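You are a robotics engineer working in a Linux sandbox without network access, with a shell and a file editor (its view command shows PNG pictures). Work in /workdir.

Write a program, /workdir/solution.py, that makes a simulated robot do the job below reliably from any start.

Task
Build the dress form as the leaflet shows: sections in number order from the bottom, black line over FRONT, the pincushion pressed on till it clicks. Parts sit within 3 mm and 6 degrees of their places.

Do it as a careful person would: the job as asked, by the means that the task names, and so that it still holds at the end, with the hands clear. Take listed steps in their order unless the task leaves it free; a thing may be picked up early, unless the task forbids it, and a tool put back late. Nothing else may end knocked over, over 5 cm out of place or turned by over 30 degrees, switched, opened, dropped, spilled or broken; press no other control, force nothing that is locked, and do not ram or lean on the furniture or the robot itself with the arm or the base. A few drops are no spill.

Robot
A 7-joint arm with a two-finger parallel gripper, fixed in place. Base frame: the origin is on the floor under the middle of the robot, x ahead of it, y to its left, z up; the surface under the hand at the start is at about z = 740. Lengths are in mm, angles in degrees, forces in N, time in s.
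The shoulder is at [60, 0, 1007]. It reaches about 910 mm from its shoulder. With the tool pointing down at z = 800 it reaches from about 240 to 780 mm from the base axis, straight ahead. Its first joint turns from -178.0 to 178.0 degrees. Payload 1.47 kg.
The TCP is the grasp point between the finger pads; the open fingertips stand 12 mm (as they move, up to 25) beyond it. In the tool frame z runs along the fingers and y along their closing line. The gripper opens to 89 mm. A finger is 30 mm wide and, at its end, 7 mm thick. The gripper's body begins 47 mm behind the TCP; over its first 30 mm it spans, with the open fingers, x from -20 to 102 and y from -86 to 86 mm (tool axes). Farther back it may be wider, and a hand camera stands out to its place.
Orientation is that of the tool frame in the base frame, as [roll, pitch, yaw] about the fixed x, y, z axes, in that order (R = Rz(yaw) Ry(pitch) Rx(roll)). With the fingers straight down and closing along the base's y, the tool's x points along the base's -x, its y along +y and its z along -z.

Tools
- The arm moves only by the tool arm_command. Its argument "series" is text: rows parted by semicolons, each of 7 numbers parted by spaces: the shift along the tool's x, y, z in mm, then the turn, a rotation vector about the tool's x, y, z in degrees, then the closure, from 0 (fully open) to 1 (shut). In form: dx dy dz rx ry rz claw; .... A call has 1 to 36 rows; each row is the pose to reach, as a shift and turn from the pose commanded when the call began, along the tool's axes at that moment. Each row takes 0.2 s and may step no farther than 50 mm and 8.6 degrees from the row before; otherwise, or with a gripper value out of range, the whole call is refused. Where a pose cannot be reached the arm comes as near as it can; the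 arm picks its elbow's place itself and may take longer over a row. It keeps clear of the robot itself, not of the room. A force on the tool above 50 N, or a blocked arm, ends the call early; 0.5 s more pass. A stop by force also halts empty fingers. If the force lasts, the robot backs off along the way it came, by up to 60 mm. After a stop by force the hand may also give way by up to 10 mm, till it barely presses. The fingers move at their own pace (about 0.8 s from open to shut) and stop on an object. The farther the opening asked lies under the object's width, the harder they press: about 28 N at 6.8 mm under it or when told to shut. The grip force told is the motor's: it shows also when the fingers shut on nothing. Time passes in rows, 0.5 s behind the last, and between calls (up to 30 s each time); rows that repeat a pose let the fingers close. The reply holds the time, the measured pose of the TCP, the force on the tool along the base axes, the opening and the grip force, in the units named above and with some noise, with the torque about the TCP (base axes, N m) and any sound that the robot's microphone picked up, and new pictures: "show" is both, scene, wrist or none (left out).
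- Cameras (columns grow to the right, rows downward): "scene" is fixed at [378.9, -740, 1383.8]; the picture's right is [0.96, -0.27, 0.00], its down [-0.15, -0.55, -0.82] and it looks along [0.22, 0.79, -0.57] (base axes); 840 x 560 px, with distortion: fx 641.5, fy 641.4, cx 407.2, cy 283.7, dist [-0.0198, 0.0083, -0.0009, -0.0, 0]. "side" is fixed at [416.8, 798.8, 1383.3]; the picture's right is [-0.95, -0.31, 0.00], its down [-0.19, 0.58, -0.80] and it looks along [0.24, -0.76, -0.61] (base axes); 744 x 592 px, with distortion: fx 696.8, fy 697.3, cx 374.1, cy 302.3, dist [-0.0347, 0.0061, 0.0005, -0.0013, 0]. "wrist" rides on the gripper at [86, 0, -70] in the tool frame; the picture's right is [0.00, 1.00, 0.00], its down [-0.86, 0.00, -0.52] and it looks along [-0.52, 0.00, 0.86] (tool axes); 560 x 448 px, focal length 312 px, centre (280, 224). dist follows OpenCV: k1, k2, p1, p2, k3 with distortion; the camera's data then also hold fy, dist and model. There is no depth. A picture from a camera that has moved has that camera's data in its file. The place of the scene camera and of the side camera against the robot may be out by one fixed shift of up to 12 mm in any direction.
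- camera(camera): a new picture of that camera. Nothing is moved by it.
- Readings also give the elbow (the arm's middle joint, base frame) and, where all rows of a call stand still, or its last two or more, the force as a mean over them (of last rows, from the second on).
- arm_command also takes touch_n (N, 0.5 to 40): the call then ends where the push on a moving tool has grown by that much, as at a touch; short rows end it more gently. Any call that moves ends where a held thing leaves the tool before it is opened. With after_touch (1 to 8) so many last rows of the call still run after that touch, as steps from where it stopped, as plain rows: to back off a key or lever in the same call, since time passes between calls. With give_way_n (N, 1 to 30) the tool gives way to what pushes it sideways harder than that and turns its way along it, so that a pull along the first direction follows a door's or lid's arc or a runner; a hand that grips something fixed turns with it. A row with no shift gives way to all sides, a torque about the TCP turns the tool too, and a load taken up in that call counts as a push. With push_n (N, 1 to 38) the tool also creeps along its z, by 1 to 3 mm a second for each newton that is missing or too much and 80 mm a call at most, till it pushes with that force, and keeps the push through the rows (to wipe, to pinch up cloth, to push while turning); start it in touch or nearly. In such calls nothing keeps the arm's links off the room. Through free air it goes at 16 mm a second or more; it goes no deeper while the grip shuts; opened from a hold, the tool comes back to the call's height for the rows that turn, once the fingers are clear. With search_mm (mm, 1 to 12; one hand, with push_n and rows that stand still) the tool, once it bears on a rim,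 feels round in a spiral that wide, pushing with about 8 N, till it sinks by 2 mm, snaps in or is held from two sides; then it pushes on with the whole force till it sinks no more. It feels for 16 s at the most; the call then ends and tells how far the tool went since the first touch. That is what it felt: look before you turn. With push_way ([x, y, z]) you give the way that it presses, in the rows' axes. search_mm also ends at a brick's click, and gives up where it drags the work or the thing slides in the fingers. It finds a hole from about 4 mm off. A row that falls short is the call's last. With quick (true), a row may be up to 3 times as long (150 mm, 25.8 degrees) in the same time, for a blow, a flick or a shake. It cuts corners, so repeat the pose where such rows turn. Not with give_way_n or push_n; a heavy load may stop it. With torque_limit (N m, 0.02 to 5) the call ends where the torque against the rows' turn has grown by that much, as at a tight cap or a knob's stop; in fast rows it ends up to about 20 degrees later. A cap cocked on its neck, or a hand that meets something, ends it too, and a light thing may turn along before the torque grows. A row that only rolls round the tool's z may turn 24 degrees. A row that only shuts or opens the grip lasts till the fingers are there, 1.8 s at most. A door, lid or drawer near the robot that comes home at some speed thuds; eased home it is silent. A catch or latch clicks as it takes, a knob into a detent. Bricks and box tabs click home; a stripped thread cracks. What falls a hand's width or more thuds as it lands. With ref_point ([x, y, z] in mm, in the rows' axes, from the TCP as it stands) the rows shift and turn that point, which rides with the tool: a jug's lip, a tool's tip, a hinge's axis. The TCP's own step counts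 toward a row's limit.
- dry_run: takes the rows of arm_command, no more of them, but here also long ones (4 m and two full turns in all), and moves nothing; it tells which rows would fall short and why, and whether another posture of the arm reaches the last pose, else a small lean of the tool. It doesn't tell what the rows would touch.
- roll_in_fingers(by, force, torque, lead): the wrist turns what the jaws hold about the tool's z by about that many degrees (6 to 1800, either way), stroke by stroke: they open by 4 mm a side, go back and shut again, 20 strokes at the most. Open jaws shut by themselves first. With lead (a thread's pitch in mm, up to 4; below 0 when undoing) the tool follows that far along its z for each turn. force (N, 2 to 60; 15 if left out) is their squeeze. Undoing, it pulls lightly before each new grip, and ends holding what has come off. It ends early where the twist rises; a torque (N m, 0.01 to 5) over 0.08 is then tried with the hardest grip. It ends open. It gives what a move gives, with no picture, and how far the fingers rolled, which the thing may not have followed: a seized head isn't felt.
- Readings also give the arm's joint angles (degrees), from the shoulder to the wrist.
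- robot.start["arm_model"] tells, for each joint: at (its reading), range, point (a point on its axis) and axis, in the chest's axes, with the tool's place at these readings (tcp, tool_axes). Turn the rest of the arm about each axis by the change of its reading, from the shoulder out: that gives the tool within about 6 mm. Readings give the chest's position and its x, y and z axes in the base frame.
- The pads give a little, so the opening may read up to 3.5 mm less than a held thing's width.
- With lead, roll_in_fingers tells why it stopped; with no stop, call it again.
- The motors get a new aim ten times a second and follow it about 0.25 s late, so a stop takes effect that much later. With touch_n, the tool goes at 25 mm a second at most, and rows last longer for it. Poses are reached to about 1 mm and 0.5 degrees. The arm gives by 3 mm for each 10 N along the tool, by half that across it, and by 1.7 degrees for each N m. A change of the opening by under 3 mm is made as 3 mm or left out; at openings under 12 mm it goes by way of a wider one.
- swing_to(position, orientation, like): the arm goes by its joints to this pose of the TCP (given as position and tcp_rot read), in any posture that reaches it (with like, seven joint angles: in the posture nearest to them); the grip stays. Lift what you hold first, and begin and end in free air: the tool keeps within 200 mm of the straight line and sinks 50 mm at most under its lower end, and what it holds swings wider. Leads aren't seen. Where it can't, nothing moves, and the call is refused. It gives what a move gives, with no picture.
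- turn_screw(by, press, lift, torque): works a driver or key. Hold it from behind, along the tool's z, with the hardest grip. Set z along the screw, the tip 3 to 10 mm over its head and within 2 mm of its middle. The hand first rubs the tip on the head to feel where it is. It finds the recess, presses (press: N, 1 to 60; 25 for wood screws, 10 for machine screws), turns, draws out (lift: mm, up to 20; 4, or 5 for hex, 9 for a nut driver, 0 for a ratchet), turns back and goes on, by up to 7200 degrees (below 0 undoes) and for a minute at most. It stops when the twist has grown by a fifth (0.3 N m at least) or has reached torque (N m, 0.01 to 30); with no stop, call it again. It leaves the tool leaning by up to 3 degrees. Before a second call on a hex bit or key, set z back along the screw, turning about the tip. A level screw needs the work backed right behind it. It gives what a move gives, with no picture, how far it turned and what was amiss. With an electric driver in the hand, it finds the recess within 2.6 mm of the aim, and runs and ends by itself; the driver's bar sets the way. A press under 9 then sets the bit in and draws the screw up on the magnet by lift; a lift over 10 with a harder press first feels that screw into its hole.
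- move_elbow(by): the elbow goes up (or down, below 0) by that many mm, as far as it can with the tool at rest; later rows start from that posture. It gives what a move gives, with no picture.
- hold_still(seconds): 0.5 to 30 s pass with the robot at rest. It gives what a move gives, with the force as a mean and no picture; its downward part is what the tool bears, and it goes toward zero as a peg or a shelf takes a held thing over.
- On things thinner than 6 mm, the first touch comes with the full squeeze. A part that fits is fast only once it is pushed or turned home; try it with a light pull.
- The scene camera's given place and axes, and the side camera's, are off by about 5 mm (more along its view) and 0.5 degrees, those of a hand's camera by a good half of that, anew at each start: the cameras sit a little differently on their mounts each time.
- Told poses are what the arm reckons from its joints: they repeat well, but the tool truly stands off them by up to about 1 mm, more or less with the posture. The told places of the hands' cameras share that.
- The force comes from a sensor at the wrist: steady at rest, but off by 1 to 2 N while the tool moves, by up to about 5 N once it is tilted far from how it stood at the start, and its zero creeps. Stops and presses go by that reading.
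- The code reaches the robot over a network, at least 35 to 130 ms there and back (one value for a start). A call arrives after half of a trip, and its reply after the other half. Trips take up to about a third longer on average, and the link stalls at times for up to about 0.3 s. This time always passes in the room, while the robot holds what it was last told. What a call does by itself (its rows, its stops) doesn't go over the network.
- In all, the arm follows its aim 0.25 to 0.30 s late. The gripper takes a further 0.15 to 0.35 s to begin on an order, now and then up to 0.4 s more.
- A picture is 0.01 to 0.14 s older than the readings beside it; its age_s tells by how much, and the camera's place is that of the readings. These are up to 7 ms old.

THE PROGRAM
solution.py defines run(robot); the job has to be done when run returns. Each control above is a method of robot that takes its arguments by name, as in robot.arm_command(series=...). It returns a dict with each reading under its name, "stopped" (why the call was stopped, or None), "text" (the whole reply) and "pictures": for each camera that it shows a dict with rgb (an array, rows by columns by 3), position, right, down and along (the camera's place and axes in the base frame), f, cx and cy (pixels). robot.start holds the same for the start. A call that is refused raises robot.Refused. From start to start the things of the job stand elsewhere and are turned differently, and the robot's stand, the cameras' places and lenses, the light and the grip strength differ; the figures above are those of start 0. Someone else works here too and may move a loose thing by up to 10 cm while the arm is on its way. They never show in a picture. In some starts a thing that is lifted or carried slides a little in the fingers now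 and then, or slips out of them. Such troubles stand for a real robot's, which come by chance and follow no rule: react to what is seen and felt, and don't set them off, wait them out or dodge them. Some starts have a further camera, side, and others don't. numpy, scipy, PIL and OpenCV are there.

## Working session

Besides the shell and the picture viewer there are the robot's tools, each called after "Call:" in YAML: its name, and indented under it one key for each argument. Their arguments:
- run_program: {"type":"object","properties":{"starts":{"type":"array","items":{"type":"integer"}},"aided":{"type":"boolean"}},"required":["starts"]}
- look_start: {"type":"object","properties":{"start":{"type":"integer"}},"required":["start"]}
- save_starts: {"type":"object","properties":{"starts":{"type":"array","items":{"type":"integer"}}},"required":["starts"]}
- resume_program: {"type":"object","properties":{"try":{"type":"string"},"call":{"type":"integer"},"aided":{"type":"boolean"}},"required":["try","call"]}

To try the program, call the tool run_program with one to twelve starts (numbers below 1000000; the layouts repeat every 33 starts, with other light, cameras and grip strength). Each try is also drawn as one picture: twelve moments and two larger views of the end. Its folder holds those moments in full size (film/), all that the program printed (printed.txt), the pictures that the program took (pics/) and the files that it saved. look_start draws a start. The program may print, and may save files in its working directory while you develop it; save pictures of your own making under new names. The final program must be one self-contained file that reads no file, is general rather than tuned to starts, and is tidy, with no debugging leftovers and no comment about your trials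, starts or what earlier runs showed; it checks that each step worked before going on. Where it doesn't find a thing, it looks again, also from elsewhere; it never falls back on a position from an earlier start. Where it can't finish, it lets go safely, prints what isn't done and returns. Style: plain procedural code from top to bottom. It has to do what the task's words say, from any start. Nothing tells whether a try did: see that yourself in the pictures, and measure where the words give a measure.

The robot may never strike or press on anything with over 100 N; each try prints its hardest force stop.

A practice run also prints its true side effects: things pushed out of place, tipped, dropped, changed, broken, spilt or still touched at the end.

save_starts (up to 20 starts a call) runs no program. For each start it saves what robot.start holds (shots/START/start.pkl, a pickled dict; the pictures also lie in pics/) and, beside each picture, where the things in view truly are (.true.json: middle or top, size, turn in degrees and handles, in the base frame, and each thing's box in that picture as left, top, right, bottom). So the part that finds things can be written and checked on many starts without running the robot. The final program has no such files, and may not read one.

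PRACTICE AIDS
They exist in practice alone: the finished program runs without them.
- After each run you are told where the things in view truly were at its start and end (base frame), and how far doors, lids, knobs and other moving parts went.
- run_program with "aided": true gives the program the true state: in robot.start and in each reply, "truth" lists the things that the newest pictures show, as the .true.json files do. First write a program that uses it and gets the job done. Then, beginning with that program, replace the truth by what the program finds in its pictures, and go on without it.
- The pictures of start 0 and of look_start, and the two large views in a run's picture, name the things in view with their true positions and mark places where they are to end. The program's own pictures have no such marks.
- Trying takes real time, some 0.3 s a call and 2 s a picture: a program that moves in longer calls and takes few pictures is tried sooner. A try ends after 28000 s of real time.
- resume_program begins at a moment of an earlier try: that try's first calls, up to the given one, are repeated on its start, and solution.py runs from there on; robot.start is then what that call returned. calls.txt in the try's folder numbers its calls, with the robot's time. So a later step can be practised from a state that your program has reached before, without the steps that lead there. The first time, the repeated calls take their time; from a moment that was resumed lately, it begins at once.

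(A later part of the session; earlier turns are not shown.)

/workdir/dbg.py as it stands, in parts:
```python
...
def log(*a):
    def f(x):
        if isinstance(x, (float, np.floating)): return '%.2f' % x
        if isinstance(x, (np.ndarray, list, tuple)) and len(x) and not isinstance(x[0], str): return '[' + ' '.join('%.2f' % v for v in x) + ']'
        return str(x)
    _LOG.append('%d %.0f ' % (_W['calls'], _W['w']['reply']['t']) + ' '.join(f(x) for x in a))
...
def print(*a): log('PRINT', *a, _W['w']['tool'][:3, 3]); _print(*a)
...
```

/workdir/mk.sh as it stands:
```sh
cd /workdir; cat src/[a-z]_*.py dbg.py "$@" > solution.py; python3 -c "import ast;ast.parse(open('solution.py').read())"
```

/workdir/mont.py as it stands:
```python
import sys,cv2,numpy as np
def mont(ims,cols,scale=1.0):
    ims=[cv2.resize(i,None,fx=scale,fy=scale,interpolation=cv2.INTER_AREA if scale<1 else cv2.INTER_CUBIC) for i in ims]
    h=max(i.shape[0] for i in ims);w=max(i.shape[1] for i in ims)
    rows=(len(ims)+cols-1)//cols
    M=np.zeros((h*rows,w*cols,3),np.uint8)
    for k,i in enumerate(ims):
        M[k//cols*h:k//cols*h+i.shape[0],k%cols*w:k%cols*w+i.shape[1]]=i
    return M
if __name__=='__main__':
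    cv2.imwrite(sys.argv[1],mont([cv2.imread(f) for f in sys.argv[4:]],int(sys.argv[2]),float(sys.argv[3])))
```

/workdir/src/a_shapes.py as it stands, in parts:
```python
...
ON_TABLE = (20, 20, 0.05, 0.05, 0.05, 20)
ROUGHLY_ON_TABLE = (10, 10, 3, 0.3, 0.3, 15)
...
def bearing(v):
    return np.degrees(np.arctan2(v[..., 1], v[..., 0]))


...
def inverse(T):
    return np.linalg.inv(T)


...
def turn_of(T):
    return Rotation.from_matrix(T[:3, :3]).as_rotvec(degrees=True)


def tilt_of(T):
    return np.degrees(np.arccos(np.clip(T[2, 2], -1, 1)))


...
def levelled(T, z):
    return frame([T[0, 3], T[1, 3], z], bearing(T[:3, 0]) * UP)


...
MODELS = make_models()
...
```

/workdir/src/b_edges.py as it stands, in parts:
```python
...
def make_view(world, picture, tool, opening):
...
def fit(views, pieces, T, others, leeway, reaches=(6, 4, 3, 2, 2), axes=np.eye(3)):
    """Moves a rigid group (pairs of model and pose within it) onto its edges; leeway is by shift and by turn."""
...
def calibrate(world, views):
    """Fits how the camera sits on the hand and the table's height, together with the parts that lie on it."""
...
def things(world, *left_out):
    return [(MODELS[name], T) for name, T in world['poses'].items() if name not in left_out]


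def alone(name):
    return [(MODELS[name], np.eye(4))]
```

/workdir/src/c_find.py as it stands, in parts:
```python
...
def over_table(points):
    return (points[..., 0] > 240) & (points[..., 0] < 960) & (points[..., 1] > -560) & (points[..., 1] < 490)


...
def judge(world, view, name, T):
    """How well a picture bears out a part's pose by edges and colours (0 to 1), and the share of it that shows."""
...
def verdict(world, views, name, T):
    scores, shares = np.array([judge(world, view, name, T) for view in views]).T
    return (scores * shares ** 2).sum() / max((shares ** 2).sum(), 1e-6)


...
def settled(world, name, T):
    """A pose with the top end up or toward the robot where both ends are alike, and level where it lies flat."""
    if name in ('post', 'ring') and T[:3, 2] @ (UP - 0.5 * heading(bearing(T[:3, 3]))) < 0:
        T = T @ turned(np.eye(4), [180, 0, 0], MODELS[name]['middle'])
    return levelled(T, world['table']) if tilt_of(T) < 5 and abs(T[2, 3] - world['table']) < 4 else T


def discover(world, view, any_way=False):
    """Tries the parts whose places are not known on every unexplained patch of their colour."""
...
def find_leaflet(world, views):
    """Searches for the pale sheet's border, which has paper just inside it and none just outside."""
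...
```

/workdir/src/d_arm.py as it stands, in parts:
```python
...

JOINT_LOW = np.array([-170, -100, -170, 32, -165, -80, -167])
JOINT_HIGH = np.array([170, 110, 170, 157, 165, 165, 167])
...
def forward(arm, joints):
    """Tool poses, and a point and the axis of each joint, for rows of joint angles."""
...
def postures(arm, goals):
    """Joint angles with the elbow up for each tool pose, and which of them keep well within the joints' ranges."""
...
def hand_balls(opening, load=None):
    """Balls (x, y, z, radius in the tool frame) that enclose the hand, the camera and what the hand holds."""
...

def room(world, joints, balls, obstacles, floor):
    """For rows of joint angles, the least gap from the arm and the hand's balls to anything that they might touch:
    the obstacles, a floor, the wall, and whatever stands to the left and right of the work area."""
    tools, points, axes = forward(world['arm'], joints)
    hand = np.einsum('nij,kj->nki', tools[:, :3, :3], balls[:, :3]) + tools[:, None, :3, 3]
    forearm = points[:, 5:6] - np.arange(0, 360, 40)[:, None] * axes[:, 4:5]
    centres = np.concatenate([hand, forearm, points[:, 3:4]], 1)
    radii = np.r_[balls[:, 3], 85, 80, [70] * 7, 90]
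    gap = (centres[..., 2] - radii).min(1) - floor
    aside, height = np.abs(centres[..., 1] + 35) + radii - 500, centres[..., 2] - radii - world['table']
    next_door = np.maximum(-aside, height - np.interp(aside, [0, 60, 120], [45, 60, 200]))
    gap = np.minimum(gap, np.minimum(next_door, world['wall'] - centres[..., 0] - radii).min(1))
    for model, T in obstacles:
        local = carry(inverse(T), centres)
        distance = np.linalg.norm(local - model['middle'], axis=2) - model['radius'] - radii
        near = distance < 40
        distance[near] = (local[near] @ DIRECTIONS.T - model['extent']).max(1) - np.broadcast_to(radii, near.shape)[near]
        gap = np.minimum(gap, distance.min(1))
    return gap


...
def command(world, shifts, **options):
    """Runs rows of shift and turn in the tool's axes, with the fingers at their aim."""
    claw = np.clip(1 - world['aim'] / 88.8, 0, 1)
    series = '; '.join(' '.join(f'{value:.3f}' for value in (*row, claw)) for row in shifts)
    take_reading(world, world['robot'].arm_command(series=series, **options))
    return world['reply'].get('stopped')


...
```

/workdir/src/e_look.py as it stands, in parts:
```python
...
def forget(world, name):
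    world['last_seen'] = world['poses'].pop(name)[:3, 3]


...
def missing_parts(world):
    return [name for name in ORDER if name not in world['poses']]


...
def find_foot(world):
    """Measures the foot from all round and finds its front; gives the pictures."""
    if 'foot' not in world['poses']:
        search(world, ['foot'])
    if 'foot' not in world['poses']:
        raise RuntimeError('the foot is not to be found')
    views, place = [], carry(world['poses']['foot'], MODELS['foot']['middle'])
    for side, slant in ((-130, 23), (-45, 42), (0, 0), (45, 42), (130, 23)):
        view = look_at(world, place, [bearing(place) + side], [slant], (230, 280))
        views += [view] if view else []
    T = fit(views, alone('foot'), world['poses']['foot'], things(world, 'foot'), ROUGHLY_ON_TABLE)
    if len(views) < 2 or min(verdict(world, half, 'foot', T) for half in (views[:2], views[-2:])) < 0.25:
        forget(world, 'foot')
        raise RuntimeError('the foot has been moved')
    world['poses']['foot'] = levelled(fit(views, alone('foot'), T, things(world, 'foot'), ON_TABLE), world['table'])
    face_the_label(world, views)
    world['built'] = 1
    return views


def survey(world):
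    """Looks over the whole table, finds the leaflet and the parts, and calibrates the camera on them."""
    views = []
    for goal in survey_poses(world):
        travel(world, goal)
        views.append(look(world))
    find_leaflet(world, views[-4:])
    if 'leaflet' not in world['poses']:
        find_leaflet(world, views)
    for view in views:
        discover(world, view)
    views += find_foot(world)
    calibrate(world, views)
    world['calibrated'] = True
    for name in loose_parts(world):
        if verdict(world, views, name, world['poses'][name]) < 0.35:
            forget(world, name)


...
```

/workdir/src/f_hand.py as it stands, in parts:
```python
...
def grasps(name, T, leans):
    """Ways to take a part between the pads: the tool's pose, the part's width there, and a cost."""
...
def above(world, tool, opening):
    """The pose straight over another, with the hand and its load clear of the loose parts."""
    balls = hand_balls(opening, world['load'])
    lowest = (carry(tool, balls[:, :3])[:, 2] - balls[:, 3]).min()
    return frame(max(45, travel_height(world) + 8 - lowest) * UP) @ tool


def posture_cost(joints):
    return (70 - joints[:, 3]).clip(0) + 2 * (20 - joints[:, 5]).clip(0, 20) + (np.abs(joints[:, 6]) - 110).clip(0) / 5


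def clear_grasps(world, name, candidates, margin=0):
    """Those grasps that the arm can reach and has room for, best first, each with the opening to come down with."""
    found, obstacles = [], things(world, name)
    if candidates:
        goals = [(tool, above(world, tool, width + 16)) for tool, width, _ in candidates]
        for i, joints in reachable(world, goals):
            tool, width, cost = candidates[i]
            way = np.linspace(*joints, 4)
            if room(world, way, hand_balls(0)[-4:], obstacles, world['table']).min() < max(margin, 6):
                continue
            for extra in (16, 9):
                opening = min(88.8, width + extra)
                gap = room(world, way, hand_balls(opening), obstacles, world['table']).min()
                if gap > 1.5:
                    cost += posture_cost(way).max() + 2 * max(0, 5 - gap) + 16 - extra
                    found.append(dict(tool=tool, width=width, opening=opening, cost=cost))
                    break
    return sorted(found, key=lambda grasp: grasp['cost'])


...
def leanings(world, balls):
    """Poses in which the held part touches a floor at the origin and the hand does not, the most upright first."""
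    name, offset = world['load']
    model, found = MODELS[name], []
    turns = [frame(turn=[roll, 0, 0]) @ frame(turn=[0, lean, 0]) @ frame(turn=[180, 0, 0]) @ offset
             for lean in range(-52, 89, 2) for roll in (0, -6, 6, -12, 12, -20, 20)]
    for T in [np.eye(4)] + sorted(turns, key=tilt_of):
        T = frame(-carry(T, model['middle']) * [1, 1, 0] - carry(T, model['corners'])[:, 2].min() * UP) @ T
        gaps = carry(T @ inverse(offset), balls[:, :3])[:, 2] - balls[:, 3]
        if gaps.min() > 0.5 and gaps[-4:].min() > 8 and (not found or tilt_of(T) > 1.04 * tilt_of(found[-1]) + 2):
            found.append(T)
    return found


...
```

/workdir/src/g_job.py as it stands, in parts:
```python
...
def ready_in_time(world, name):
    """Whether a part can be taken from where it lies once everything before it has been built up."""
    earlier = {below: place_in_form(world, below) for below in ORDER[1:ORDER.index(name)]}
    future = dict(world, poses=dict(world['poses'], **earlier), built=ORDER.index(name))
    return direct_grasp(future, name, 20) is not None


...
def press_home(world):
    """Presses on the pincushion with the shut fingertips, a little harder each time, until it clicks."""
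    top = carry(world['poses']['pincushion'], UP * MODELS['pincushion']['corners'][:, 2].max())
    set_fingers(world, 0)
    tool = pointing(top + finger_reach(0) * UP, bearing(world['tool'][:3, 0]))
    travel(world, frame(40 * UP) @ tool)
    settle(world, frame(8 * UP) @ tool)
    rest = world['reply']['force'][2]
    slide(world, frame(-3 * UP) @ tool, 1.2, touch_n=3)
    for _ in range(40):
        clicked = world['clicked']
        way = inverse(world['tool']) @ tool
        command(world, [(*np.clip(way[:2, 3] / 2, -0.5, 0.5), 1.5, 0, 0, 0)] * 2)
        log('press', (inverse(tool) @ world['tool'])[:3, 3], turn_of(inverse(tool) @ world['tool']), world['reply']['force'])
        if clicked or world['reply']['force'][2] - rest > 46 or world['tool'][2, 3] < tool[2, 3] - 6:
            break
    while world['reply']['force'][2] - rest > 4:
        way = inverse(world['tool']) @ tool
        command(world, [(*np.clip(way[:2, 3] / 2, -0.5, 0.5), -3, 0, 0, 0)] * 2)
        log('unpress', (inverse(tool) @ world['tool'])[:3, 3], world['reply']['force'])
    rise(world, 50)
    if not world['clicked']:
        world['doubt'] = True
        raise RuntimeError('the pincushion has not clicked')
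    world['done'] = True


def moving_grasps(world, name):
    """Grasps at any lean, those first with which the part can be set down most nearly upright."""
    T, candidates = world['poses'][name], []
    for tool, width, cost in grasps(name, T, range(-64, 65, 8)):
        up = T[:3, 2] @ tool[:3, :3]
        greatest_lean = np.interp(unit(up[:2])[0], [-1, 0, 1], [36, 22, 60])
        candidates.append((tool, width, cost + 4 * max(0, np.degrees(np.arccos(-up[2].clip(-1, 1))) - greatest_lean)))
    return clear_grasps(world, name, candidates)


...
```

View /workdir/start0/pics/000_scene.png

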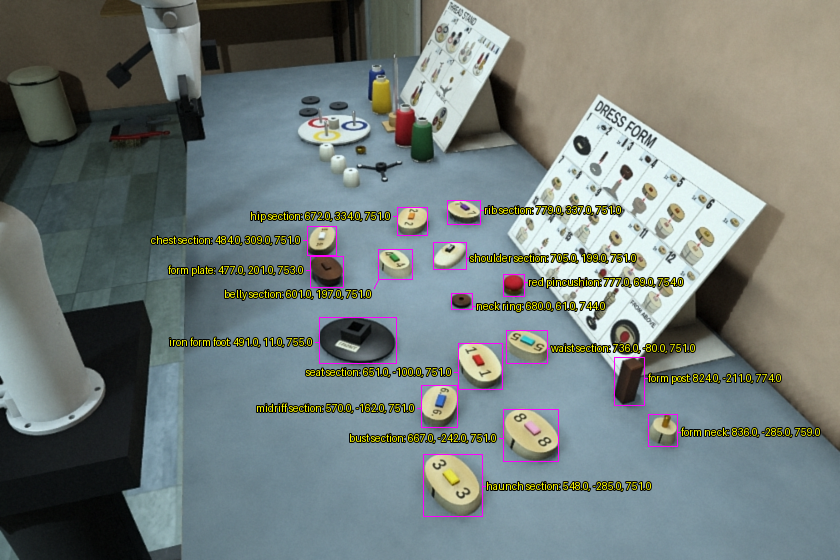

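```bash
cd /workdir; cat dev.py resume.py t11.py t13.py; ls runs; ls runs/015* | head -30
```

```text
import pickle,glob,time,sys
for f in sorted(glob.glob('/workdir/src/[a-z]_*.py')): exec(compile(open(f).read(),f,'exec'))
from mont import mont
SHORT={'iron form foot':'foot','form post':'post','form plate':'plate','form neck':'neck','neck ring':'ring','red pincushion':'pincushion'}
def short(n): return SHORT.get(n,n.split()[0])
def true_pose(t,z=None):
    n=short(t['name']); m=MODELS[n]; c=(m['corners'].min(0)+m['corners'].max(0))/2
    return frame([t['centre'][0],t['centre'][1],t['foot_top_z'][0] if z is None else z],[0,0,t['yaw']])@frame([-c[0],-c[1],0])
def tool_of(r):
    T=np.eye(4);T[:3,3]=r['position'];T[:3,:3]=Rotation.from_euler('xyz',r['tcp_rot'],degrees=True).as_matrix();return T
def draw(view,items,scale=1.5,gamma=0.7):
    im=(255*(view['rgb'][...,::-1].clip(0,255)/255.)**gamma).astype(np.uint8); im=cv2.resize(im,None,fx=scale,fy=scale,interpolation=cv2.INTER_CUBIC)
    for k,(m,T) in enumerate(items):
        p,n,_=outline(view,m,T,items[:k]+items[k+1:])
        for q in project(view,p): cv2.circle(im,tuple(np.round(((q+.5)*scale-.5)*4).astype(int)),3,(0,255,0),-1,cv2.LINE_AA,2)
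    return im
np.set_printoptions(precision=2,suppress=True,linewidth=200)
"""resume.py RUN CALL 'python statements run first' -> x_resume.py"""
import sys,pickle,base64
run,call,first=sys.argv[1],int(sys.argv[2]),sys.argv[3] if len(sys.argv)>3 else 'pass'
L=[l for l in pickle.load(open(f'runs/{run}/looks.pkl','rb')) if l['call']<=call][-1]
print('snapshot at call',L['call'],'built',L['world']['built'],'load',L['world']['load'][:1])
open('x_resume.py','w').write(f'''
import base64
_SNAP = pickle.loads(base64.b64decode({base64.b64encode(pickle.dumps(L['world']))!r}))
_begin = begin
def begin(robot):
    world = _begin(robot) if 'arm_model' in robot.start and 'wrist' in robot.start.get('pictures', {{}}) else dict(robot=robot)
    world.update(_SNAP); world.setdefault('clicked', False)
    take_reading(world, robot.start)
    try:
        {first}
    except RuntimeError as e: print('first:', e)
    return world
''')
from dev import *
import json
def world_of(s):
    st=pickle.load(open(f'shots/{s}/start.pkl','rb'))
    w=dict(arm=arm_chain(st),poses={},built=1,load=(),table=740.,wall=920,opening=88.8)
    for cam in ('scene','side','wrist'):
        try: d=json.load(open(f'shots/{s}/pics/000_{cam}.true.json'))
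        except: continue
        for t in d['things']:
            if short(t['name']) in MODELS: w['poses'][short(t['name'])]=true_pose(t)
    return w
if __name__=='__main__':
  for run,name in (('013_start3','neck'),('013_start4','rib'),('013_start0','shoulder')):
    w=pickle.load(open(f'runs/{run}/looks.pkl','rb'))[-1]['world']; w['wall']+=15
    t=time.time(); f=moving_grasps(w,name); print(name,len(f),time.time()-t, tilt_of(w['poses'][name]))
    for g in f[:3]: print('  ',g['tool'][:3,2],g['tool'][:3,0],g['width'],g['opening'],g['cost'])
    g=f[0]; w['tool']=g['tool']; w['opening']=g['width']; w['load']=(name,inverse(g['tool'])@w['poses'][name])
    t=time.time(); r=resting_pose(w,0); tool=r@inverse(w['load'][1]); print('  rest',r[:3,3],tilt_of(r),tool[:3,2],tool[:3,3],postures(w['arm'],tool)[0],time.time()-t)
from dev import *
W=pickle.load(open('worlds.pkl','rb'))
for s,w in W.items():
    t=time.time(); out=[]
    w=dict(w,poses=dict(w['poses']))
    for name in ORDER[1:]:
        if not ready_in_time(w,name):
            f=moving_grasps(w,name)
            if not f: out.append('NOGRASP:'+name); continue
            g=f[0]; v=dict(w,tool=g['tool'],opening=g['width'],load=(name,inverse(g['tool'])@w['poses'][name]))
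            try: r=resting_pose(v,0); w['poses'][name]=r; out.append('%s(%d,c%d,t%d)'%(name,len(f),g['cost'],tilt_of(r)))
            except RuntimeError: out.append('NOPLACE:'+name)
    print(s,' '.join(out),'%.1f'%(time.time()-t))
002_start1
003_start1
004_start1
005_start16
007_start0
007_start7
008_start10
008_start11
008_start13
008_start17
008_start19
008_start2
008_start3
008_start4
008_start5
008_start8
009_start13
010_start13
011_start13
012_start13
013_start0
013_start1
013_start2
013_start3
013_start4
013_start5
014_start0
015_start16
015_start19
015_start3
015_start4
015_start6
015_start7
015_start8
015_start9
runs/015_start16:
calls.txt
film
film.png
log.txt
looks.pkl
pics
printed.txt
solution.py

runs/015_start19:
calls.txt
film
film.png
log.txt
looks.pkl
pics
printed.txt
solution.py

runs/015_start3:
calls.txt
film
film.png
log.txt
looks.pkl
pics
printed.txt
solution.py
```

```bash
cd /workdir; head -20 runs/015_start4/log.txt; ls runs/015_start4/pics | head -30; cat t7.py | head -40
```

```text
37 59 PRINT Trouble: the foot has been moved [528.90 -28.00 892.80]
73 116 PRINT Trouble: the foot has been moved [529.40 -27.70 893.30]
109 170 PRINT Trouble: the foot has been moved [529.30 -28.10 893.30]
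145 224 PRINT Trouble: the foot has been moved [529.30 -27.70 893.60]
181 281 PRINT Trouble: the foot has been moved [528.60 -27.90 893.80]
217 341 PRINT Trouble: the foot has been moved [529.00 -27.80 893.60]
253 395 PRINT Trouble: the foot has been moved [529.40 -27.80 893.40]
289 452 PRINT Trouble: the foot has been moved [529.60 -27.80 892.90]
290 454 PRINT Not done: foot, post, plate, seat, hip, haunch, belly, waist, midriff, rib, bust, chest, shoulder, neck, ring, pincushion [529.30 -27.90 933.00]
000_scene.json
000_scene.png
000_side.json
000_side.png
000_wrist.json
000_wrist.png
005_wrist.json
005_wrist.png
007_wrist.json
007_wrist.png
010_wrist.json
010_wrist.png
012_wrist.json
012_wrist.png
014_wrist.json
014_wrist.png
017_wrist.json
017_wrist.png
021_wrist.json
021_wrist.png
023_wrist.json
023_wrist.png
026_wrist.json
026_wrist.png
028_wrist.json
028_wrist.png
031_wrist.json
031_wrist.png
034_wrist.json
034_wrist.png
from dev import *
cal=pickle.load(open('cal.pkl','rb'))
ims=[]
for f,wt in list(cal.items())[int(sys.argv[1]):int(sys.argv[2])]:
    log,T,st=pickle.load(open(f,'rb')); t0=time.time()
    w=dict(mount=np.eye(4),table=740.,poses={})
    views=[make_view(w,pic,tool_of(r),r['gripper_width']) for tag,r,pic,tr in log]
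    find_leaflet(w,views[4:8]); t1=time.time()
    for v in views[:8]: discover(w,v)
    t2=time.time()
    L=w['poses'].get('leaflet'); s='%s %.1f %.1f leaf %s'%(f[5:16],t1-t0,t2-t1,None if L is None else np.r_[L[:2,3],bearing(L[:3,0])].round())
    for n in ORDER:
        if n not in w['poses']: s+=' MISS:'+n; continue
        d=inverse(wt['poses'][n])@w['poses'][n]; per=MODELS[n]['period']; a=wrap(bearing(d[:3,0]),per) if per else 0
        if np.linalg.norm(d[:2,3])>6 or abs(a)>6: s+=' %s(%.0f,%.0f)'%(n,np.linalg.norm(d[:2,3]),a)
    print(s)
    calibrate(w,views); print('    ',w['mount'][:3,3]-wt['mount'][:3,3],' '.join('%s %.2f'%(n[:4],verdict(w,views,n,w['poses'][n])) for n in ORDER if n in w['poses']))
```

```bash
cd /workdir; cat > t14.py <<'E'
from dev import *
import os
def views_of(run,w,n=None):
    L=pickle.load(open(f'runs/{run}/looks.pkl','rb'))[:n]; out=[]
    files=sorted(f for f in os.listdir(f'runs/{run}/pics') if f.endswith('wrist.png'))[1:]
    for l,f in zip(L,files):
        pic=dict(l['pic'],rgb=cv2.imread(f'runs/{run}/pics/{f}')[...,::-1])
        out.append(make_view(w,pic,l['tool'],l['opening']))
    return out,L
if __name__=='__main__':
  for run in sys.argv[1:]:
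    w=dict(mount=np.eye(4),table=740.,poses={},built=0,load=())
    V,L=views_of(run,w,16)
    n=next(i for i,l in enumerate(L+[None]) if i>=15 and (l is None or i==16))
    views=V[:11]; find_leaflet(w,views[-4:])
    for v in views: discover(w,v)
    calibrate(w,views); m1=w['mount'].copy(); t1=w['table']
    fv=[v for v,l in zip(V[11:],L[11:]) if 'foot' in l['world']['poses'] and not l['world']['calibrated']]
    for v in fv: v['camera']=v['told']@w['mount']
    T=fit(fv,alone('foot'),w['poses']['foot'],things(w,'foot'),ROUGHLY_ON_TABLE)
    print(run,len(fv),missing_parts(w),'joint',np.array([judge(w,v,'foot',T)[0] for v in fv]),'each',np.array([judge(w,v,'foot',fit([v],alone('foot'),T,things(w,'foot'),ON_TABLE))[0] for v in fv]))
    calibrate(w,views+fv); print('    ',m1[:3,3],turn_of(m1),t1,w['mount'][:3,3],turn_of(w['mount']),w['table'],np.array([judge(w,v,'foot',w['poses']['foot'])[0] for v in fv]))
E
python3 t14.py 015_start4 015_start6 015_start8 015_start16 015_start19 015_start7 015_start9
```

```text
015_start4 5 [] joint [0.6  0.75 0.27 0.62 0.52] each [0.81 0.76 0.78 0.67 0.79]
     [-2.61 -0.31 -4.86] [-0.16 -0.04  0.15] 741.8090696161862 [-2.33 -1.42 -4.38] [-0.04 -0.03  0.18] 740.0455721204942 [0.86 0.76 0.91 0.73 0.82]
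015_start6 5 [] joint [0.5  0.76 0.63 0.75 0.57] each [0.91 0.85 0.96 0.88 0.85]
     [ 3.3   0.23 -5.44] [ 0.33 -0.15 -0.25] 741.566761903673 [ 2.61 -0.17 -4.66] [ 0.38 -0.11 -0.29] 740.1829051329847 [0.89 0.81 0.94 0.87 0.85]
015_start8 5 [] joint [0.49 0.54 0.42 0.67 0.66] each [0.79 0.6  0.92 0.68 0.83]
     [ 3.19  1.5  -0.19] [-0.39 -0.14  0.04] 743.0784910180446 [ 2.94 -0.16  0.71] [-0.28 -0.11  0.04] 740.676905733927 [0.79 0.63 0.85 0.71 0.79]
015_start16 5 [] joint [0.5  0.72 0.27 0.69 0.58] each [0.9  0.82 0.92 0.75 0.84]
     [-4.91  0.2   3.06] [ 0.32 -0.06 -0.09] 741.6207676552953 [-4.31 -0.82  3.81] [ 0.38 -0.08 -0.06] 739.8853044331747 [0.85 0.82 0.9  0.71 0.81]
015_start19 5 [] joint [0.48 0.64 0.23 0.69 0.56] each [0.75 0.66 0.71 0.69 0.71]
     [ 0.55  0.02 -4.98] [ 0.19  0.14 -0.16] 743.955808004164 [ 0.29 -2.2  -3.22] [ 0.29  0.18 -0.16] 740.247187459521 [0.79 0.7  0.86 0.72 0.72]
015_start7 5 [] joint [0.56 0.69 0.18 0.65 0.62] each [0.78 0.72 0.8  0.66 0.73]
     [ 0.19  3.33 -2.71] [ 0.13  0.23 -0.25] 741.7935926061804 [-0.02  1.74 -1.88] [ 0.16  0.18 -0.3 ] 739.7117172639448 [0.81 0.74 0.84 0.65 0.76]
015_start9 5 [] joint [0.52 0.72 0.24 0.58 0.56] each [0.69 0.74 0.74 0.71 0.69]
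     [ 0.06  0.72 -5.63] [-0.15 -0.04  0.02] 742.6553203262333 [ 0.36 -1.13 -4.78] [-0.03 -0.05  0.04] 740.0822208923712 [0.76 0.79 0.87 0.68 0.75]
```

```bash
cd /workdir; python3 - <<'E'
import re
p='src/e_look.py'; s=open(p).read()
s=s.replace("""    T = fit(views, alone('foot'), world['poses']['foot'], things(world, 'foot'), ROUGHLY_ON_TABLE)
    if len(views) < 2 or min(verdict(world, half, 'foot', T) for half in (views[:2], views[-2:])) < 0.25:
        forget(world, 'foot')
        raise RuntimeError('the foot has been moved')
    world['poses']['foot'] = levelled(fit(views, alone('foot'), T, things(world, 'foot'), ON_TABLE), world['table'])
""","""    others = things(world, 'foot')
    T = levelled(fit(views, alone('foot'), world['poses']['foot'], others, ON_TABLE, (8, 6, 4, 3, 2, 2)), world['table'])
    scores = [judge(world, view, 'foot', fit([view], alone('foot'), T, others, ROUGHLY_ON_TABLE))[0] for view in views]
    if len(views) < 2 or min(scores) < 0.25:
        forget(world, 'foot')
        raise RuntimeError('the foot has been moved')
    world['poses']['foot'] = T
""")
s=s.replace("""    views += find_foot(world)
    calibrate(world, views)
""","""    calibrate(world, views)
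    views += find_foot(world)
    calibrate(world, views)
""")
open(p,'w').write(s)
E
grep -n "aside\|rest\|PRINT" runs/015_start9/log.txt runs/015_start7/log.txt runs/015_start3/log.txt | cut -c1-170 | head -70; python3 t11.py
```

```text
runs/015_start9/log.txt:1:38 61 aside neck
runs/015_start9/log.txt:4:57 91 rest neck [360.43 -259.74 740.08] 0.00 0.15
runs/015_start9/log.txt:6:66 108 aside ring
runs/015_start9/log.txt:9:86 134 rest ring [340.00 -420.00 740.08] 0.00 16.53
runs/015_start9/log.txt:11:96 153 aside pincushion
runs/015_start9/log.txt:14:111 179 rest pincushion [540.00 280.00 740.08] 0.00 7.70
runs/015_start9/log.txt:142:678 940 PRINT The dress form is built, and the pincushion has clicked home. [553.40 -126.90 1163.90]
runs/015_start7/log.txt:1:37 65 aside post
runs/015_start7/log.txt:4:53 100 rest post [660.00 -200.00 739.71] 0.00 47.15
runs/015_start7/log.txt:6:62 116 aside plate
runs/015_start7/log.txt:9:78 140 rest plate [320.00 380.00 739.71] 0.00 7.73
runs/015_start7/log.txt:11:86 156 aside rib
runs/015_start7/log.txt:14:110 193 rest rib [482.10 404.54 739.71] 0.00 32.31
runs/015_start7/log.txt:16:119 210 aside ring
runs/015_start7/log.txt:19:138 239 rest ring [500.00 -120.00 739.71] 0.00 1.40
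runs/015_start7/log.txt:21:147 255 aside pincushion
runs/015_start7/log.txt:24:163 279 rest pincushion [560.00 -180.00 739.71] 0.00 0.41
runs/015_start7/log.txt:161:759 1106 PRINT The dress form is built, and the pincushion has clicked home. [540.80 81.10 1164.90]
runs/015_start3/log.txt:1:39 63 aside post
runs/015_start3/log.txt:4:53 93 rest post [580.00 -360.00 740.55] 0.00 15.88
runs/015_start3/log.txt:6:60 106 aside rib
runs/015_start3/log.txt:8:74 131 PRINT Trouble: the fingers did not close on the rib as they should [786.20 379.70 765.90]
runs/015_start3/log.txt:10:77 135 aside rib
runs/015_start3/log.txt:11:80 141 PRINT The rib is not where it was. [755.70 419.10 880.10]
runs/015_start3/log.txt:12:80 141 PRINT Trouble: the rib cannot be taken where it lies [755.70 419.10 880.10]
runs/015_start3/log.txt:13:80 141 aside shoulder
runs/015_start3/log.txt:16:101 178 rest shoulder [480.00 380.00 740.55] 0.00 0.20
runs/015_start3/log.txt:18:110 193 aside neck
runs/015_start3/log.txt:21:128 219 rest neck [459.97 -120.50 740.55] 0.00 32.28
runs/015_start3/log.txt:23:138 236 aside ring
runs/015_start3/log.txt:26:156 263 rest ring [420.00 260.00 740.55] 0.00 0.85
runs/015_start3/log.txt:28:157 265 PRINT Trouble: the ring slipped out of the fingers [623.60 206.70 860.00]
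runs/015_start3/log.txt:31:165 275 aside ring
runs/015_start3/log.txt:34:179 296 rest ring [420.00 260.00 740.55] 0.00 0.60
runs/015_start3/log.txt:36:188 312 aside ring
runs/015_start3/log.txt:39:207 338 rest ring [420.00 260.00 740.55] 0.00 0.22
runs/015_start3/log.txt:41:215 351 aside pincushion
runs/015_start3/log.txt:44:235 379 rest pincushion [420.00 -220.00 740.55] 0.00 0.26
runs/015_start3/log.txt:55:276 439 aside rib
runs/015_start3/log.txt:56:279 444 PRINT Trouble: the rib cannot be taken where it lies [736.60 372.40 915.00]
runs/015_start3/log.txt:63:306 485 aside rib
runs/015_start3/log.txt:64:309 492 PRINT Trouble: the rib cannot be taken where it lies [736.50 372.40 915.20]
runs/015_start3/log.txt:72:353 548 aside rib
runs/015_start3/log.txt:73:356 554 PRINT Trouble: the rib cannot be taken where it lies [736.20 372.00 915.20]
runs/015_start3/log.txt:81:389 599 aside rib
runs/015_start3/log.txt:82:392 606 PRINT Trouble: the rib cannot be taken where it lies [737.00 371.20 915.10]
runs/015_start3/log.txt:90:437 660 aside rib
runs/015_start3/log.txt:91:440 666 PRINT Trouble: the rib cannot be taken where it lies [736.60 372.10 915.10]
runs/015_start3/log.txt:99:481 718 aside rib
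runs/015_start3/log.txt:100:484 724 PRINT Trouble: the rib cannot be taken where it lies [737.10 372.00 915.20]
runs/015_start3/log.txt:108:520 774 aside rib
runs/015_start3/log.txt:109:523 781 PRINT Trouble: the rib cannot be taken where it lies [737.10 371.90 914.90]
runs/015_start3/log.txt:117:576 850 aside rib
runs/015_start3/log.txt:118:579 855 PRINT Trouble: the rib cannot be taken where it lies [736.80 371.20 915.20]
runs/015_start3/log.txt:119:583 859 PRINT Trouble: the rib cannot be taken where it lies [736.80 371.10 915.40]
runs/015_start3/log.txt:120:587 863 PRINT Trouble: the rib cannot be taken where it lies [736.80 371.10 915.50]
runs/015_start3/log.txt:121:591 868 PRINT Trouble: the rib cannot be taken where it lies [736.80 371.20 915.50]
runs/015_start3/log.txt:122:595 872 PRINT Trouble: the rib cannot be taken where it lies [736.80 371.10 915.40]
runs/015_start3/log.txt:123:599 876 PRINT Trouble: the rib cannot be taken where it lies [736.80 371.10 915.40]
runs/015_start3/log.txt:124:603 880 PRINT Trouble: the rib cannot be taken where it lies [736.80 371.20 915.50]
runs/015_start3/log.txt:125:607 884 PRINT Trouble: the rib cannot be taken where it lies [736.80 371.10 915.50]
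runs/015_start3/log.txt:126:608 886 PRINT Not done: rib, bust, chest, shoulder, neck, ring, pincushion [736.50 370.90 955.20]
neck 20 0.23885869979858398 0.002523440634800571
   [ 0.53 -0.02 -0.85] [ 0.85 -0.03  0.53] 31.599566600105902 47.5995666001059 54.86150149988975
   [ 0.63  0.14 -0.77] [0.75 0.17 0.64] 33.033371907660865 49.033371907660865 59.25948134839969
   [ 0.53 -0.02 -0.85] [-0.85  0.03 -0.53] 31.599566600105902 47.5995666001059 62.4522606343216
  rest [ 459.97 -120.5   740.73] 0.0 [ 0.47  0.24 -0.85] [ 456.39 -121.87  771.94] [[ -20.69    9.23    0.    146.63   87.42   22.86 -129.55]] 0.1788465976715088
rib 1 0.12881994247436523 0.013469831266171746
   [ 0.39  0.12 -0.91] [0.87 0.27 0.41] 70.47940013900167 86.47940013900167 92.32628122521079
  rest [540.47 395.02 739.88] 0.0 [ 0.17  0.37 -0.91] [539.77 396.63 765.43] [[ 39.75  35.88   0.   109.39  38.74  16.31 -61.26]] 0.1348731517791748
shoulder 13 0.06821298599243164 154.83033897460095
   [-0.06 -0.64 -0.77] [ 0.07  0.76 -0.64] 44.3071382355032 60.3071382355032 374.7706829604435
   [-0.05 -0.53 -0.85] [ 0.08  0.84 -0.53] 44.3071382355032 60.3071382355032 396.2409272986651
   [-0.09 -0.89 -0.44] [-0.04 -0.44  0.9 ] 44.3071382355032 60.3071382355032 403.73337550723056
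  rest [648.78 198.55 781.56] 79.7736316052099 [ 0.79  0.22 -0.58] [641.58 195.7  788.78] [[ 20.83  41.13   0.   128.71   6.11 -44.54 -26.1 ]] 0.11843395233154297
```

```bash
cd /workdir; sed -n 26,41p runs/015_start3/log.txt | cut -c1-200; cat > t10.py <<'E'
from dev import *
L=pickle.load(open('runs/015_start3/looks.pkl','rb'))
for l in L:
    if 175<l['call']<216:
        w=l['world']; print(l['call'],w['load'][:1],w['poses'].get('ring',np.eye(4))[:3,3],tilt_of(w['poses'].get('ring',np.eye(4))), 'ring' in w['poses'] and not w['load'] and ready_in_time(w,'ring'), [t['centre'] for t in l['truth'] if 'ring' in t['name']])
w=pickle.load(open(f'runs/013_start0/looks.pkl','rb'))[-1]['world']; name='shoulder'
f=moving_grasps(w,name); g=f[0]; w['tool']=g['tool']; w['opening']=g['width']; w['load']=(name,inverse(g['tool'])@w['poses'][name])
balls=hand_balls(min(88.8,w['opening']+13))
for T in leanings(w,balls)[:12]: 
    tool=T@inverse(w['load'][1]); print(tilt_of(T),tool[:3,2],tool[:3,3])
print(w['load'][1])
E
python3 t10.py
```

```text
156 263 rest ring [420.00 260.00 740.55] 0.00 0.85
156 263 SWING [10.60 45.40 0.50 70.50 0.10 64.20 4.50] [23.13 25.03 0.25 101.65 0.33 52.99 5.90] [-2.73 5.57 -0.75 -8.35 0.47 2.51 -1.00] [40.68 -20.48 -1.44]
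157 265 PRINT Trouble: the ring slipped out of the fingers [623.60 206.70 860.00]
162 271 form foot 0.78 [-0.11 0.03] -0.12 [-0.12 0.02] -0.12
162 271 check foot 0.76
165 275 aside ring
168 279 grasp ring 0.00 [680.74 145.93 740.55] [0.00 0.00 -1.00] 0.00 33.00 -10.94
179 296 load ring 0.68 [-0.56 -0.09 0.58] [-0.69 0.08 0.02]
179 296 rest ring [420.00 260.00 740.55] 0.00 0.60
182 300 load ring 0.64 [0.49 0.11 -0.70] [0.54 0.59 -0.02]
188 312 aside ring
191 316 grasp ring 0.00 [419.72 259.65 740.55] [0.00 0.00 -1.00] 0.00 33.00 -10.94
207 338 load ring 0.68 [-1.03 -0.00 1.24] [0.15 0.16 -0.01]
207 338 rest ring [420.00 260.00 740.55] 0.00 0.22
209 340 load ring 0.65 [0.19 -0.19 -0.18] [-0.04 0.01 -0.01]
215 351 aside pincushion
179 ('ring',) [680.47 145.96 821.55] 0.0 False [[681.0, 146.0, 825.0]]
182 ('ring',) [419.94 260.03 821.58] 0.240702858299899 False [[421.0, 260.0, 827.0]]
188 () [420.7  260.21 740.55] 0.0 True [[420.0, 260.0, 744.0]]
191 () [419.05 259.24 739.05] 5.384278961355521 False [[420.0, 260.0, 744.0]]
195 () [419.72 259.65 740.55] 0.0 True [[420.0, 260.0, 744.0]]
207 ('ring',) [419.28 258.84 821.45] 0.10000000000748885 False [[419.0, 259.0, 826.0]]
209 ('ring',) [419.81 260.02 821.51] 0.2170726162840821 False [[420.0, 261.0, 827.0]]
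215 () [420.26 259.65 740.55] 0.0 True [[420.0, 261.0, 744.0]]
79.7736316052099 [ 0.79 -0.21 -0.58] [-18.05   5.66  48.55]
85.50305161950038 [ 0.79 -0.06 -0.61] [-18.05   4.24  50.1 ]
91.66279619003399 [ 0.62 -0.27 -0.74] [-15.87   7.08  49.82]
97.8173179541895 [ 0.69  0.08 -0.72] [-16.93   2.56  50.72]
103.8682358034407 [ 0.64  0.16 -0.75] [-16.24   1.31  50.87]
110.35511800039191 [ 0.41 -0.1  -0.91] [-12.74   5.04  51.35]
117.04165089771057 [ 0.21 -0.2  -0.96] [-9.45  6.97 48.59]
123.72405589803147 [ 0.21 -0.   -0.98] [-9.45  3.55 49.  ]
130.7607663684622 [-0.34 -0.32 -0.88] [ 0.89  9.92 35.69]
138.1281324996712 [ 0.03  0.21 -0.98] [-6.39 -0.31 43.86]
145.66641993192425 [-0.28 -0.   -0.96] [-0.45  3.55 36.78]
153.5410011998917 [-0.21  0.33 -0.92] [-1.8  -3.24 35.79]
[[ 0.76 -0.27  0.58 -0.96]
 [-0.    0.91  0.43 -1.34]
 [-0.64 -0.33  0.69 10.46]
 [ 0.    0.    0.    1.  ]]
```

```bash
cd /workdir; python3 - <<'E'
def sub(p,a,b):
    s=open(p).read(); assert s.count(a)==1,(p,a,s.count(a)); open(p,'w').write(s.replace(a,b))
sub('src/f_hand.py',"range(-52, 89, 2)","range(-88, 53, 2)")
sub('src/c_find.py',"""    return levelled(T, world['table']) if tilt_of(T) < 5 and abs(T[2, 3] - world['table']) < 4 else T
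""","""    flat = tilt_of(T) < 220 / MODELS[name]['radius'] and abs(T[2, 3] - world['table']) < 4
    return levelled(T, world['table']) if flat else T
""")
sub('src/c_find.py',"(points[..., 1] > -560) & (points[..., 1] < 490)","(points[..., 1] > -580) & (points[..., 1] < 520)")
sub('src/d_arm.py',"def room(world, joints, balls, obstacles, floor):","def room(world, joints, balls, obstacles, floor, own=None):")
sub('src/d_arm.py',"""    the obstacles, a floor, the wall, and whatever stands to the left and right of the work area.\"\"\"""","""    the obstacles, a floor, the wall, and whatever stands beside the work area, except close round an own part.\"\"\"""")
sub('src/d_arm.py',"""    gap = np.minimum(gap, np.minimum(next_door""","""    if own is not None:
        next_door[np.linalg.norm(centres[..., :2] - own[:2, 3], axis=2) < 115] = np.inf
    gap = np.minimum(gap, np.minimum(next_door""")
sub('src/f_hand.py',"""    found, obstacles = [], things(world, name)
    if candidates:""","""    found, obstacles, T = [], things(world, name), world['poses'][name]
    if candidates:""")
sub('src/f_hand.py',"obstacles, world['table']).min() < max(margin, 6)","obstacles, world['table'], T).min() < max(margin, 6)")
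sub('src/f_hand.py',"gap = room(world, way, hand_balls(opening), obstacles, world['table']).min()","gap = room(world, way, hand_balls(opening), obstacles, world['table'], T).min()")
sub('src/g_job.py',"range(-64, 65, 8)","range(-64, 65, 4)")
sub('src/g_job.py',"""    while world['reply']['force'][2] - rest > 4:
        way = inverse(world['tool']) @ tool
        command(world, [(*np.clip(way[:2, 3] / 2, -0.5, 0.5), -3, 0, 0, 0)] * 2)
        log('unpress', (inverse(tool) @ world['tool'])[:3, 3], world['reply']['force'])
""","""    for _ in range(12):
        way = inverse(world['tool']) @ tool
        command(world, [(*np.clip(way[:2, 3] / 2, -0.5, 0.5), -3, 0, 0, 0)] * 2)
        log('unpress', (inverse(tool) @ world['tool'])[:3, 3], world['reply']['force'])
        if world['reply']['force'][2] - rest < 4:
            break
""")
E
python3 t11.py; cat > t10.py <<'E'
from dev import *
L=pickle.load(open('runs/015_start3/looks.pkl','rb'))
l=[l for l in L if l['call']>=279][0]; w=l['world']; T=w['poses']['rib']; print(T[:3,3],bearing(T[:3,0]),[t for t in l['truth'] if 'rib' in t['name']])
c=grasps('rib',T,range(-64,65,4)); print(len(c))
goals=[(tool,above(w,tool,wd+16)) for tool,wd,_ in c]
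J,fine=postures(w['arm'],[g[0] for g in goals]); J2,fine2=postures(w['arm'],[g[1] for g in goals])
for k in range(len(c)):
    e=np.linalg.norm(forward(w['arm'],J[k:k+1])[0][0,:3,3]-c[k][0][:3,3])
    if e<3: print(c[k][0][:3,2],c[k][0][2,0],c[k][1],J[k],fine[k],J2[k],fine2[k],room(w,J[k:k+1],hand_balls(0)[-4:],things(w,'rib'),740,T),room(w,J[k:k+1],hand_balls(c[k][1]+16),things(w,'rib'),740,T))
print(len(moving_grasps(w,'rib')))
E
python3 t10.py
```

```text
neck 38 0.44556403160095215 0.002523440634800571
   [ 0.56 -0.17 -0.81] [ 0.77 -0.24  0.59] 29.95432669101055 45.95432669101055 52.28256195432867
   [ 0.59 -0.02 -0.81] [ 0.81 -0.03  0.59] 31.599566600105902 47.5995666001059 52.98712481139238
   [ 0.53 -0.02 -0.85] [ 0.85 -0.03  0.53] 31.599566600105902 47.5995666001059 54.86150149988975
  rest [ 459.97 -120.5   740.73] 0.0 [ 0.58  0.12 -0.81] [ 454.51 -121.13  771.88] [[ -18.      8.64    0.    147.54  116.29   18.72 -141.96]] 0.18914294242858887
rib 2 0.2519502639770508 0.013469831266171746
   [ 0.45  0.14 -0.88] [0.84 0.26 0.47] 70.47940013900167 86.47940013900167 87.4301529606343
   [ 0.39  0.12 -0.91] [0.87 0.27 0.41] 70.47940013900167 86.47940013900167 92.32628122521079
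  rest [537.92 395.46 739.88] 0.0 [ 0.38  0.27 -0.88] [537.01 396.41 765.79] [[ 36.39  35.25   0.   115.92 -29.8    0.97  30.69]] 0.12221884727478027
shoulder 24 0.12147092819213867 154.83033897460095
   [-0.06 -0.64 -0.77] [ 0.07  0.76 -0.64] 44.3071382355032 60.3071382355032 374.7706829604435
   [-0.06 -0.59 -0.81] [ 0.08  0.81 -0.59] 44.3071382355032 60.3071382355032 384.0060009902834
   [-0.05 -0.53 -0.85] [ 0.08  0.84 -0.53] 44.3071382355032 60.3071382355032 396.2409272986651
  rest [512.84 206.72 776.63] 58.638415122399586 [ 0.84 -0.49 -0.23] [503.84 210.88 780.34] [[ 51.81  35.96   0.   127.45 -93.89  75.12 142.43]] 0.11600136756896973
[795.41 474.54 740.55] -53.78561468532587 [{'name': 'rib section', 'centre': [792.0, 472.0, 751.0], 'size': [72.0, 56.0, 23.0], 'yaw': -54.0, 'tilt': 0, 'foot_top_z': [740.0, 763.0]}]
448
[ 0.64  0.47 -0.62] 0.7880107536067219 71.96942729881167 [ 33.32  89.64   0.    29.03  13.64   9.63 -15.21] False [ 33.58  78.36   0.    42.47  15.99   7.49 -17.46] True [18.64] [6.82]
[ 0.67  0.49 -0.56] 0.8290375725550417 71.96942729881167 [ 34.62  89.07   0.    32.28  26.07   2.96 -26.91] True [ 35.1   78.64   0.    43.85  30.82   1.77 -31.4 ] True [9.82] [6.4]
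[ 0.7   0.51 -0.5 ] 0.8660254037844387 71.96942729881167 [ 36.15  92.16   0.    27.8   42.26   0.05 -42.27] False [ 37.07  80.86   0.    39.7   54.21  -0.94 -53.75] True [5.9] [5.9]
[ 0.7   0.51 -0.5 ] -0.8660254037844387 71.96942729881167 [ 36.15  92.16   0.    27.8   42.25   0.05 137.74] False [ 36.82  73.02   0.    47.43  50.58  -0.7  129.75] True [5.91] [-38.88]
[ 0.67  0.49 -0.56] -0.8290375725550417 71.96942729881167 [ 34.62  89.07   0.    32.28  26.06   2.96 153.11] True [ 34.81  72.6    0.    49.24  27.84   2.46 151.41] True [9.82] [-31.08]
[ 0.64  0.47 -0.62] -0.7880107536067219 71.96942729881167 [ 33.32  89.65   0.    29.02  13.63   9.64 164.8 ] False [ 33.48  73.73   0.    46.33  15.06   8.25 163.43] True [18.64] [-23.24]
[ 0.52  0.65 -0.56] 0.8290375725550416 71.8972579062484 [ 32.25  91.59   0.    22.71  54.77  19.01 -64.09] False [ 32.52  79.97   0.    36.08  59.31  17.98 -68.73] True [30.42] [6.32]
[ 0.54  0.68 -0.5 ] 0.8660254037844388 71.8972579062484 [ 32.59  92.91   0.    21.14  66.16  17.58 -74.67] False [ 32.92  79.43   0.    37.2   73.93  16.42 -82.65] True [26.44] [5.95]
[ 0.56  0.7  -0.44] 0.8987940462991668 71.8972579062484 [ 32.86  91.74   0.    23.07  81.98  16.59 -89.88] False [ 32.93  79.29   0.    37.4   88.34  16.37 -96.49] True [21.02] [5.45]
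[ 0.56  0.7  -0.44] -0.8987940462991668 71.8972579062484 [32.86 91.73  0.   23.09 81.99 16.59 90.1 ] False [32.91 71.15  0.   44.57 85.03 16.45 86.95] True [21.02] [-46.59]
[ 0.54  0.68 -0.5 ] -0.8660254037844388 71.8972579062484 [ 32.6   92.9    0.    21.16  66.18  17.57 105.31] False [32.83 72.32  0.   43.53 71.45 16.73 99.9 ] True [26.47] [-38.86]
[ 0.52  0.65 -0.56] -0.8290375725550416 71.8972579062484 [ 32.25  91.6    0.    22.69  54.75  19.01 115.93] False [ 32.42  73.91   0.    41.53  57.82  18.37 112.79] True [30.41] [-30.98]
[ 0.84  0.33 -0.44] -0.8987940462991669 71.86816694338886 [ 30.36  94.24   0.    20.18 -77.29   8.45 -98.78] False [ 30.21  71.9    0.    43.8  -85.94   8.13 -90.1 ] True [-24.29] [-46.59]
[ 0.81  0.31 -0.5 ] -0.8660254037844386 71.86816694338886 [  30.75   91.55    0.     24.75  -64.11    9.21 -111.36] False [  30.54   72.35    0.     44.79  -68.59    8.69 -106.92] True [-2.42] [-38.86]
[ 0.77  0.3  -0.56] -0.8290375725550416 71.86816694338886 [  31.63   90.77    0.     25.9   -48.32   11.61 -126.38] False [  31.35   73.1     0.     44.67  -51.94   10.71 -122.81] True [7.] [-31.06]
[ 0.73  0.29 -0.62] -0.788010753606722 71.86816694338886 [  32.99   94.26    0.     18.78  -31.06   18.   -142.86] False [  32.38   74.7     0.     42.15  -37.38   14.59 -136.57] True [16.03] [-23.18]
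[ 0.73  0.29 -0.62] 0.788010753606722 71.86816694338886 [ 32.99  94.26   0.    18.79 -31.07  17.99  37.15] False [ 32.28  79.49   0.    37.89 -38.44  14.12  44.48] True [16.03] [6.83]
[ 0.77  0.3  -0.56] 0.8290375725550416 71.86816694338886 [ 31.62  90.76   0.    25.91 -48.34  11.6   53.64] False [ 31.2   79.1    0.    39.27 -54.14  10.24  59.35] True [7.] [6.4]
[ 0.81  0.31 -0.5 ] 0.8660254037844386 71.86816694338886 [ 30.75  91.54   0.    24.76 -64.13   9.2   68.66] False [ 30.41  79.68   0.    37.97 -71.64   8.41  76.11] True [-2.42] [-2.42]
[ 0.84  0.33 -0.44] 0.8987940462991669 71.86816694338886 [ 30.36  94.23   0.    20.2  -77.32   8.45  81.25] False [ 30.19  80.51   0.    35.7  -89.57   8.09  93.55] True [-24.29] [-24.29]
1
```

```bash
cd /workdir; python3 - <<'E'
def sub(p,a,b):
    s=open(p).read(); assert s.count(a)==1,(p,a,s.count(a)); open(p,'w').write(s.replace(a,b))
sub('src/d_arm.py',"[-170, -100, -170, 32,","[-170, -100, -170, 27,")
sub('src/f_hand.py',"""    return (70 - joints[:, 3]).clip(0) + 2 * (20 - joints[:, 5]).clip(0, 20) + (np.abs(joints[:, 6]) - 110).clip(0) / 5
""","""    \"\"\"Counts against a stretched elbow, a straight wrist and a hand that is rolled far.\"\"\"
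    stretch = np.interp(joints[:, 3], [25, 35, 70], [100, 35, 0])
    return stretch + 2 * (20 - joints[:, 5]).clip(0, 20) + (np.abs(joints[:, 6]) - 110).clip(0) / 5
""")
E
cat > sub.py <<'E'
def sub(p,a,b):
    p='/workdir/src/'+p; s=open(p).read(); assert s.count(a)==1,(p,a,s.count(a)); open(p,'w').write(s.replace(a,b))
E
python3 t13.py; sh mk.sh
```

```text
0 post(132,c19,t0) rib(40,c55,t0) neck(59,c47,t0) ring(472,c-10,t0) pincushion(258,c-4,t0) 4.5
7 post(21,c88,t0) plate(125,c-14,t0) rib(39,c53,t0) ring(443,c-10,t0) pincushion(355,c-15,t0) 4.9
10 midriff(325,c-17,t0) bust(114,c2,t0) neck(25,c48,t0) 2.4
11 rib(103,c19,t0) neck(101,c27,t0) ring(320,c-10,t0) pincushion(227,c-8,t0) 4.1
13 waist(214,c-7,t0) rib(94,c26,t0) neck(431,c-15,t0) ring(192,c-10,t0) pincushion(260,c-10,t0) 6.3
17 rib(116,c23,t0) bust(32,c11,t0) ring(463,c-10,t0) 2.9
19 seat(70,c-18,t0) ring(107,c24,t0) pincushion(308,c-14,t0) 2.8
2 rib(85,c26,t0) ring(512,c-10,t0) 2.6
3 post(276,c-3,t0) rib(39,c65,t0) shoulder(39,c1,t0) neck(37,c51,t0) ring(380,c-10,t0) pincushion(439,c-15,t0) 5.4
4 rib(2,c87,t0) neck(454,c-15,t0) ring(464,c-10,t0) pincushion(341,c-14,t0) 5.0
5 rib(110,c28,t0) neck(173,c12,t0) ring(430,c-10,t0) pincushion(207,c-13,t0) 4.8
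8 rib(44,c52,t0) neck(77,c31,t0) ring(226,c8,t0) pincushion(246,c-8,t0) 3.7
```

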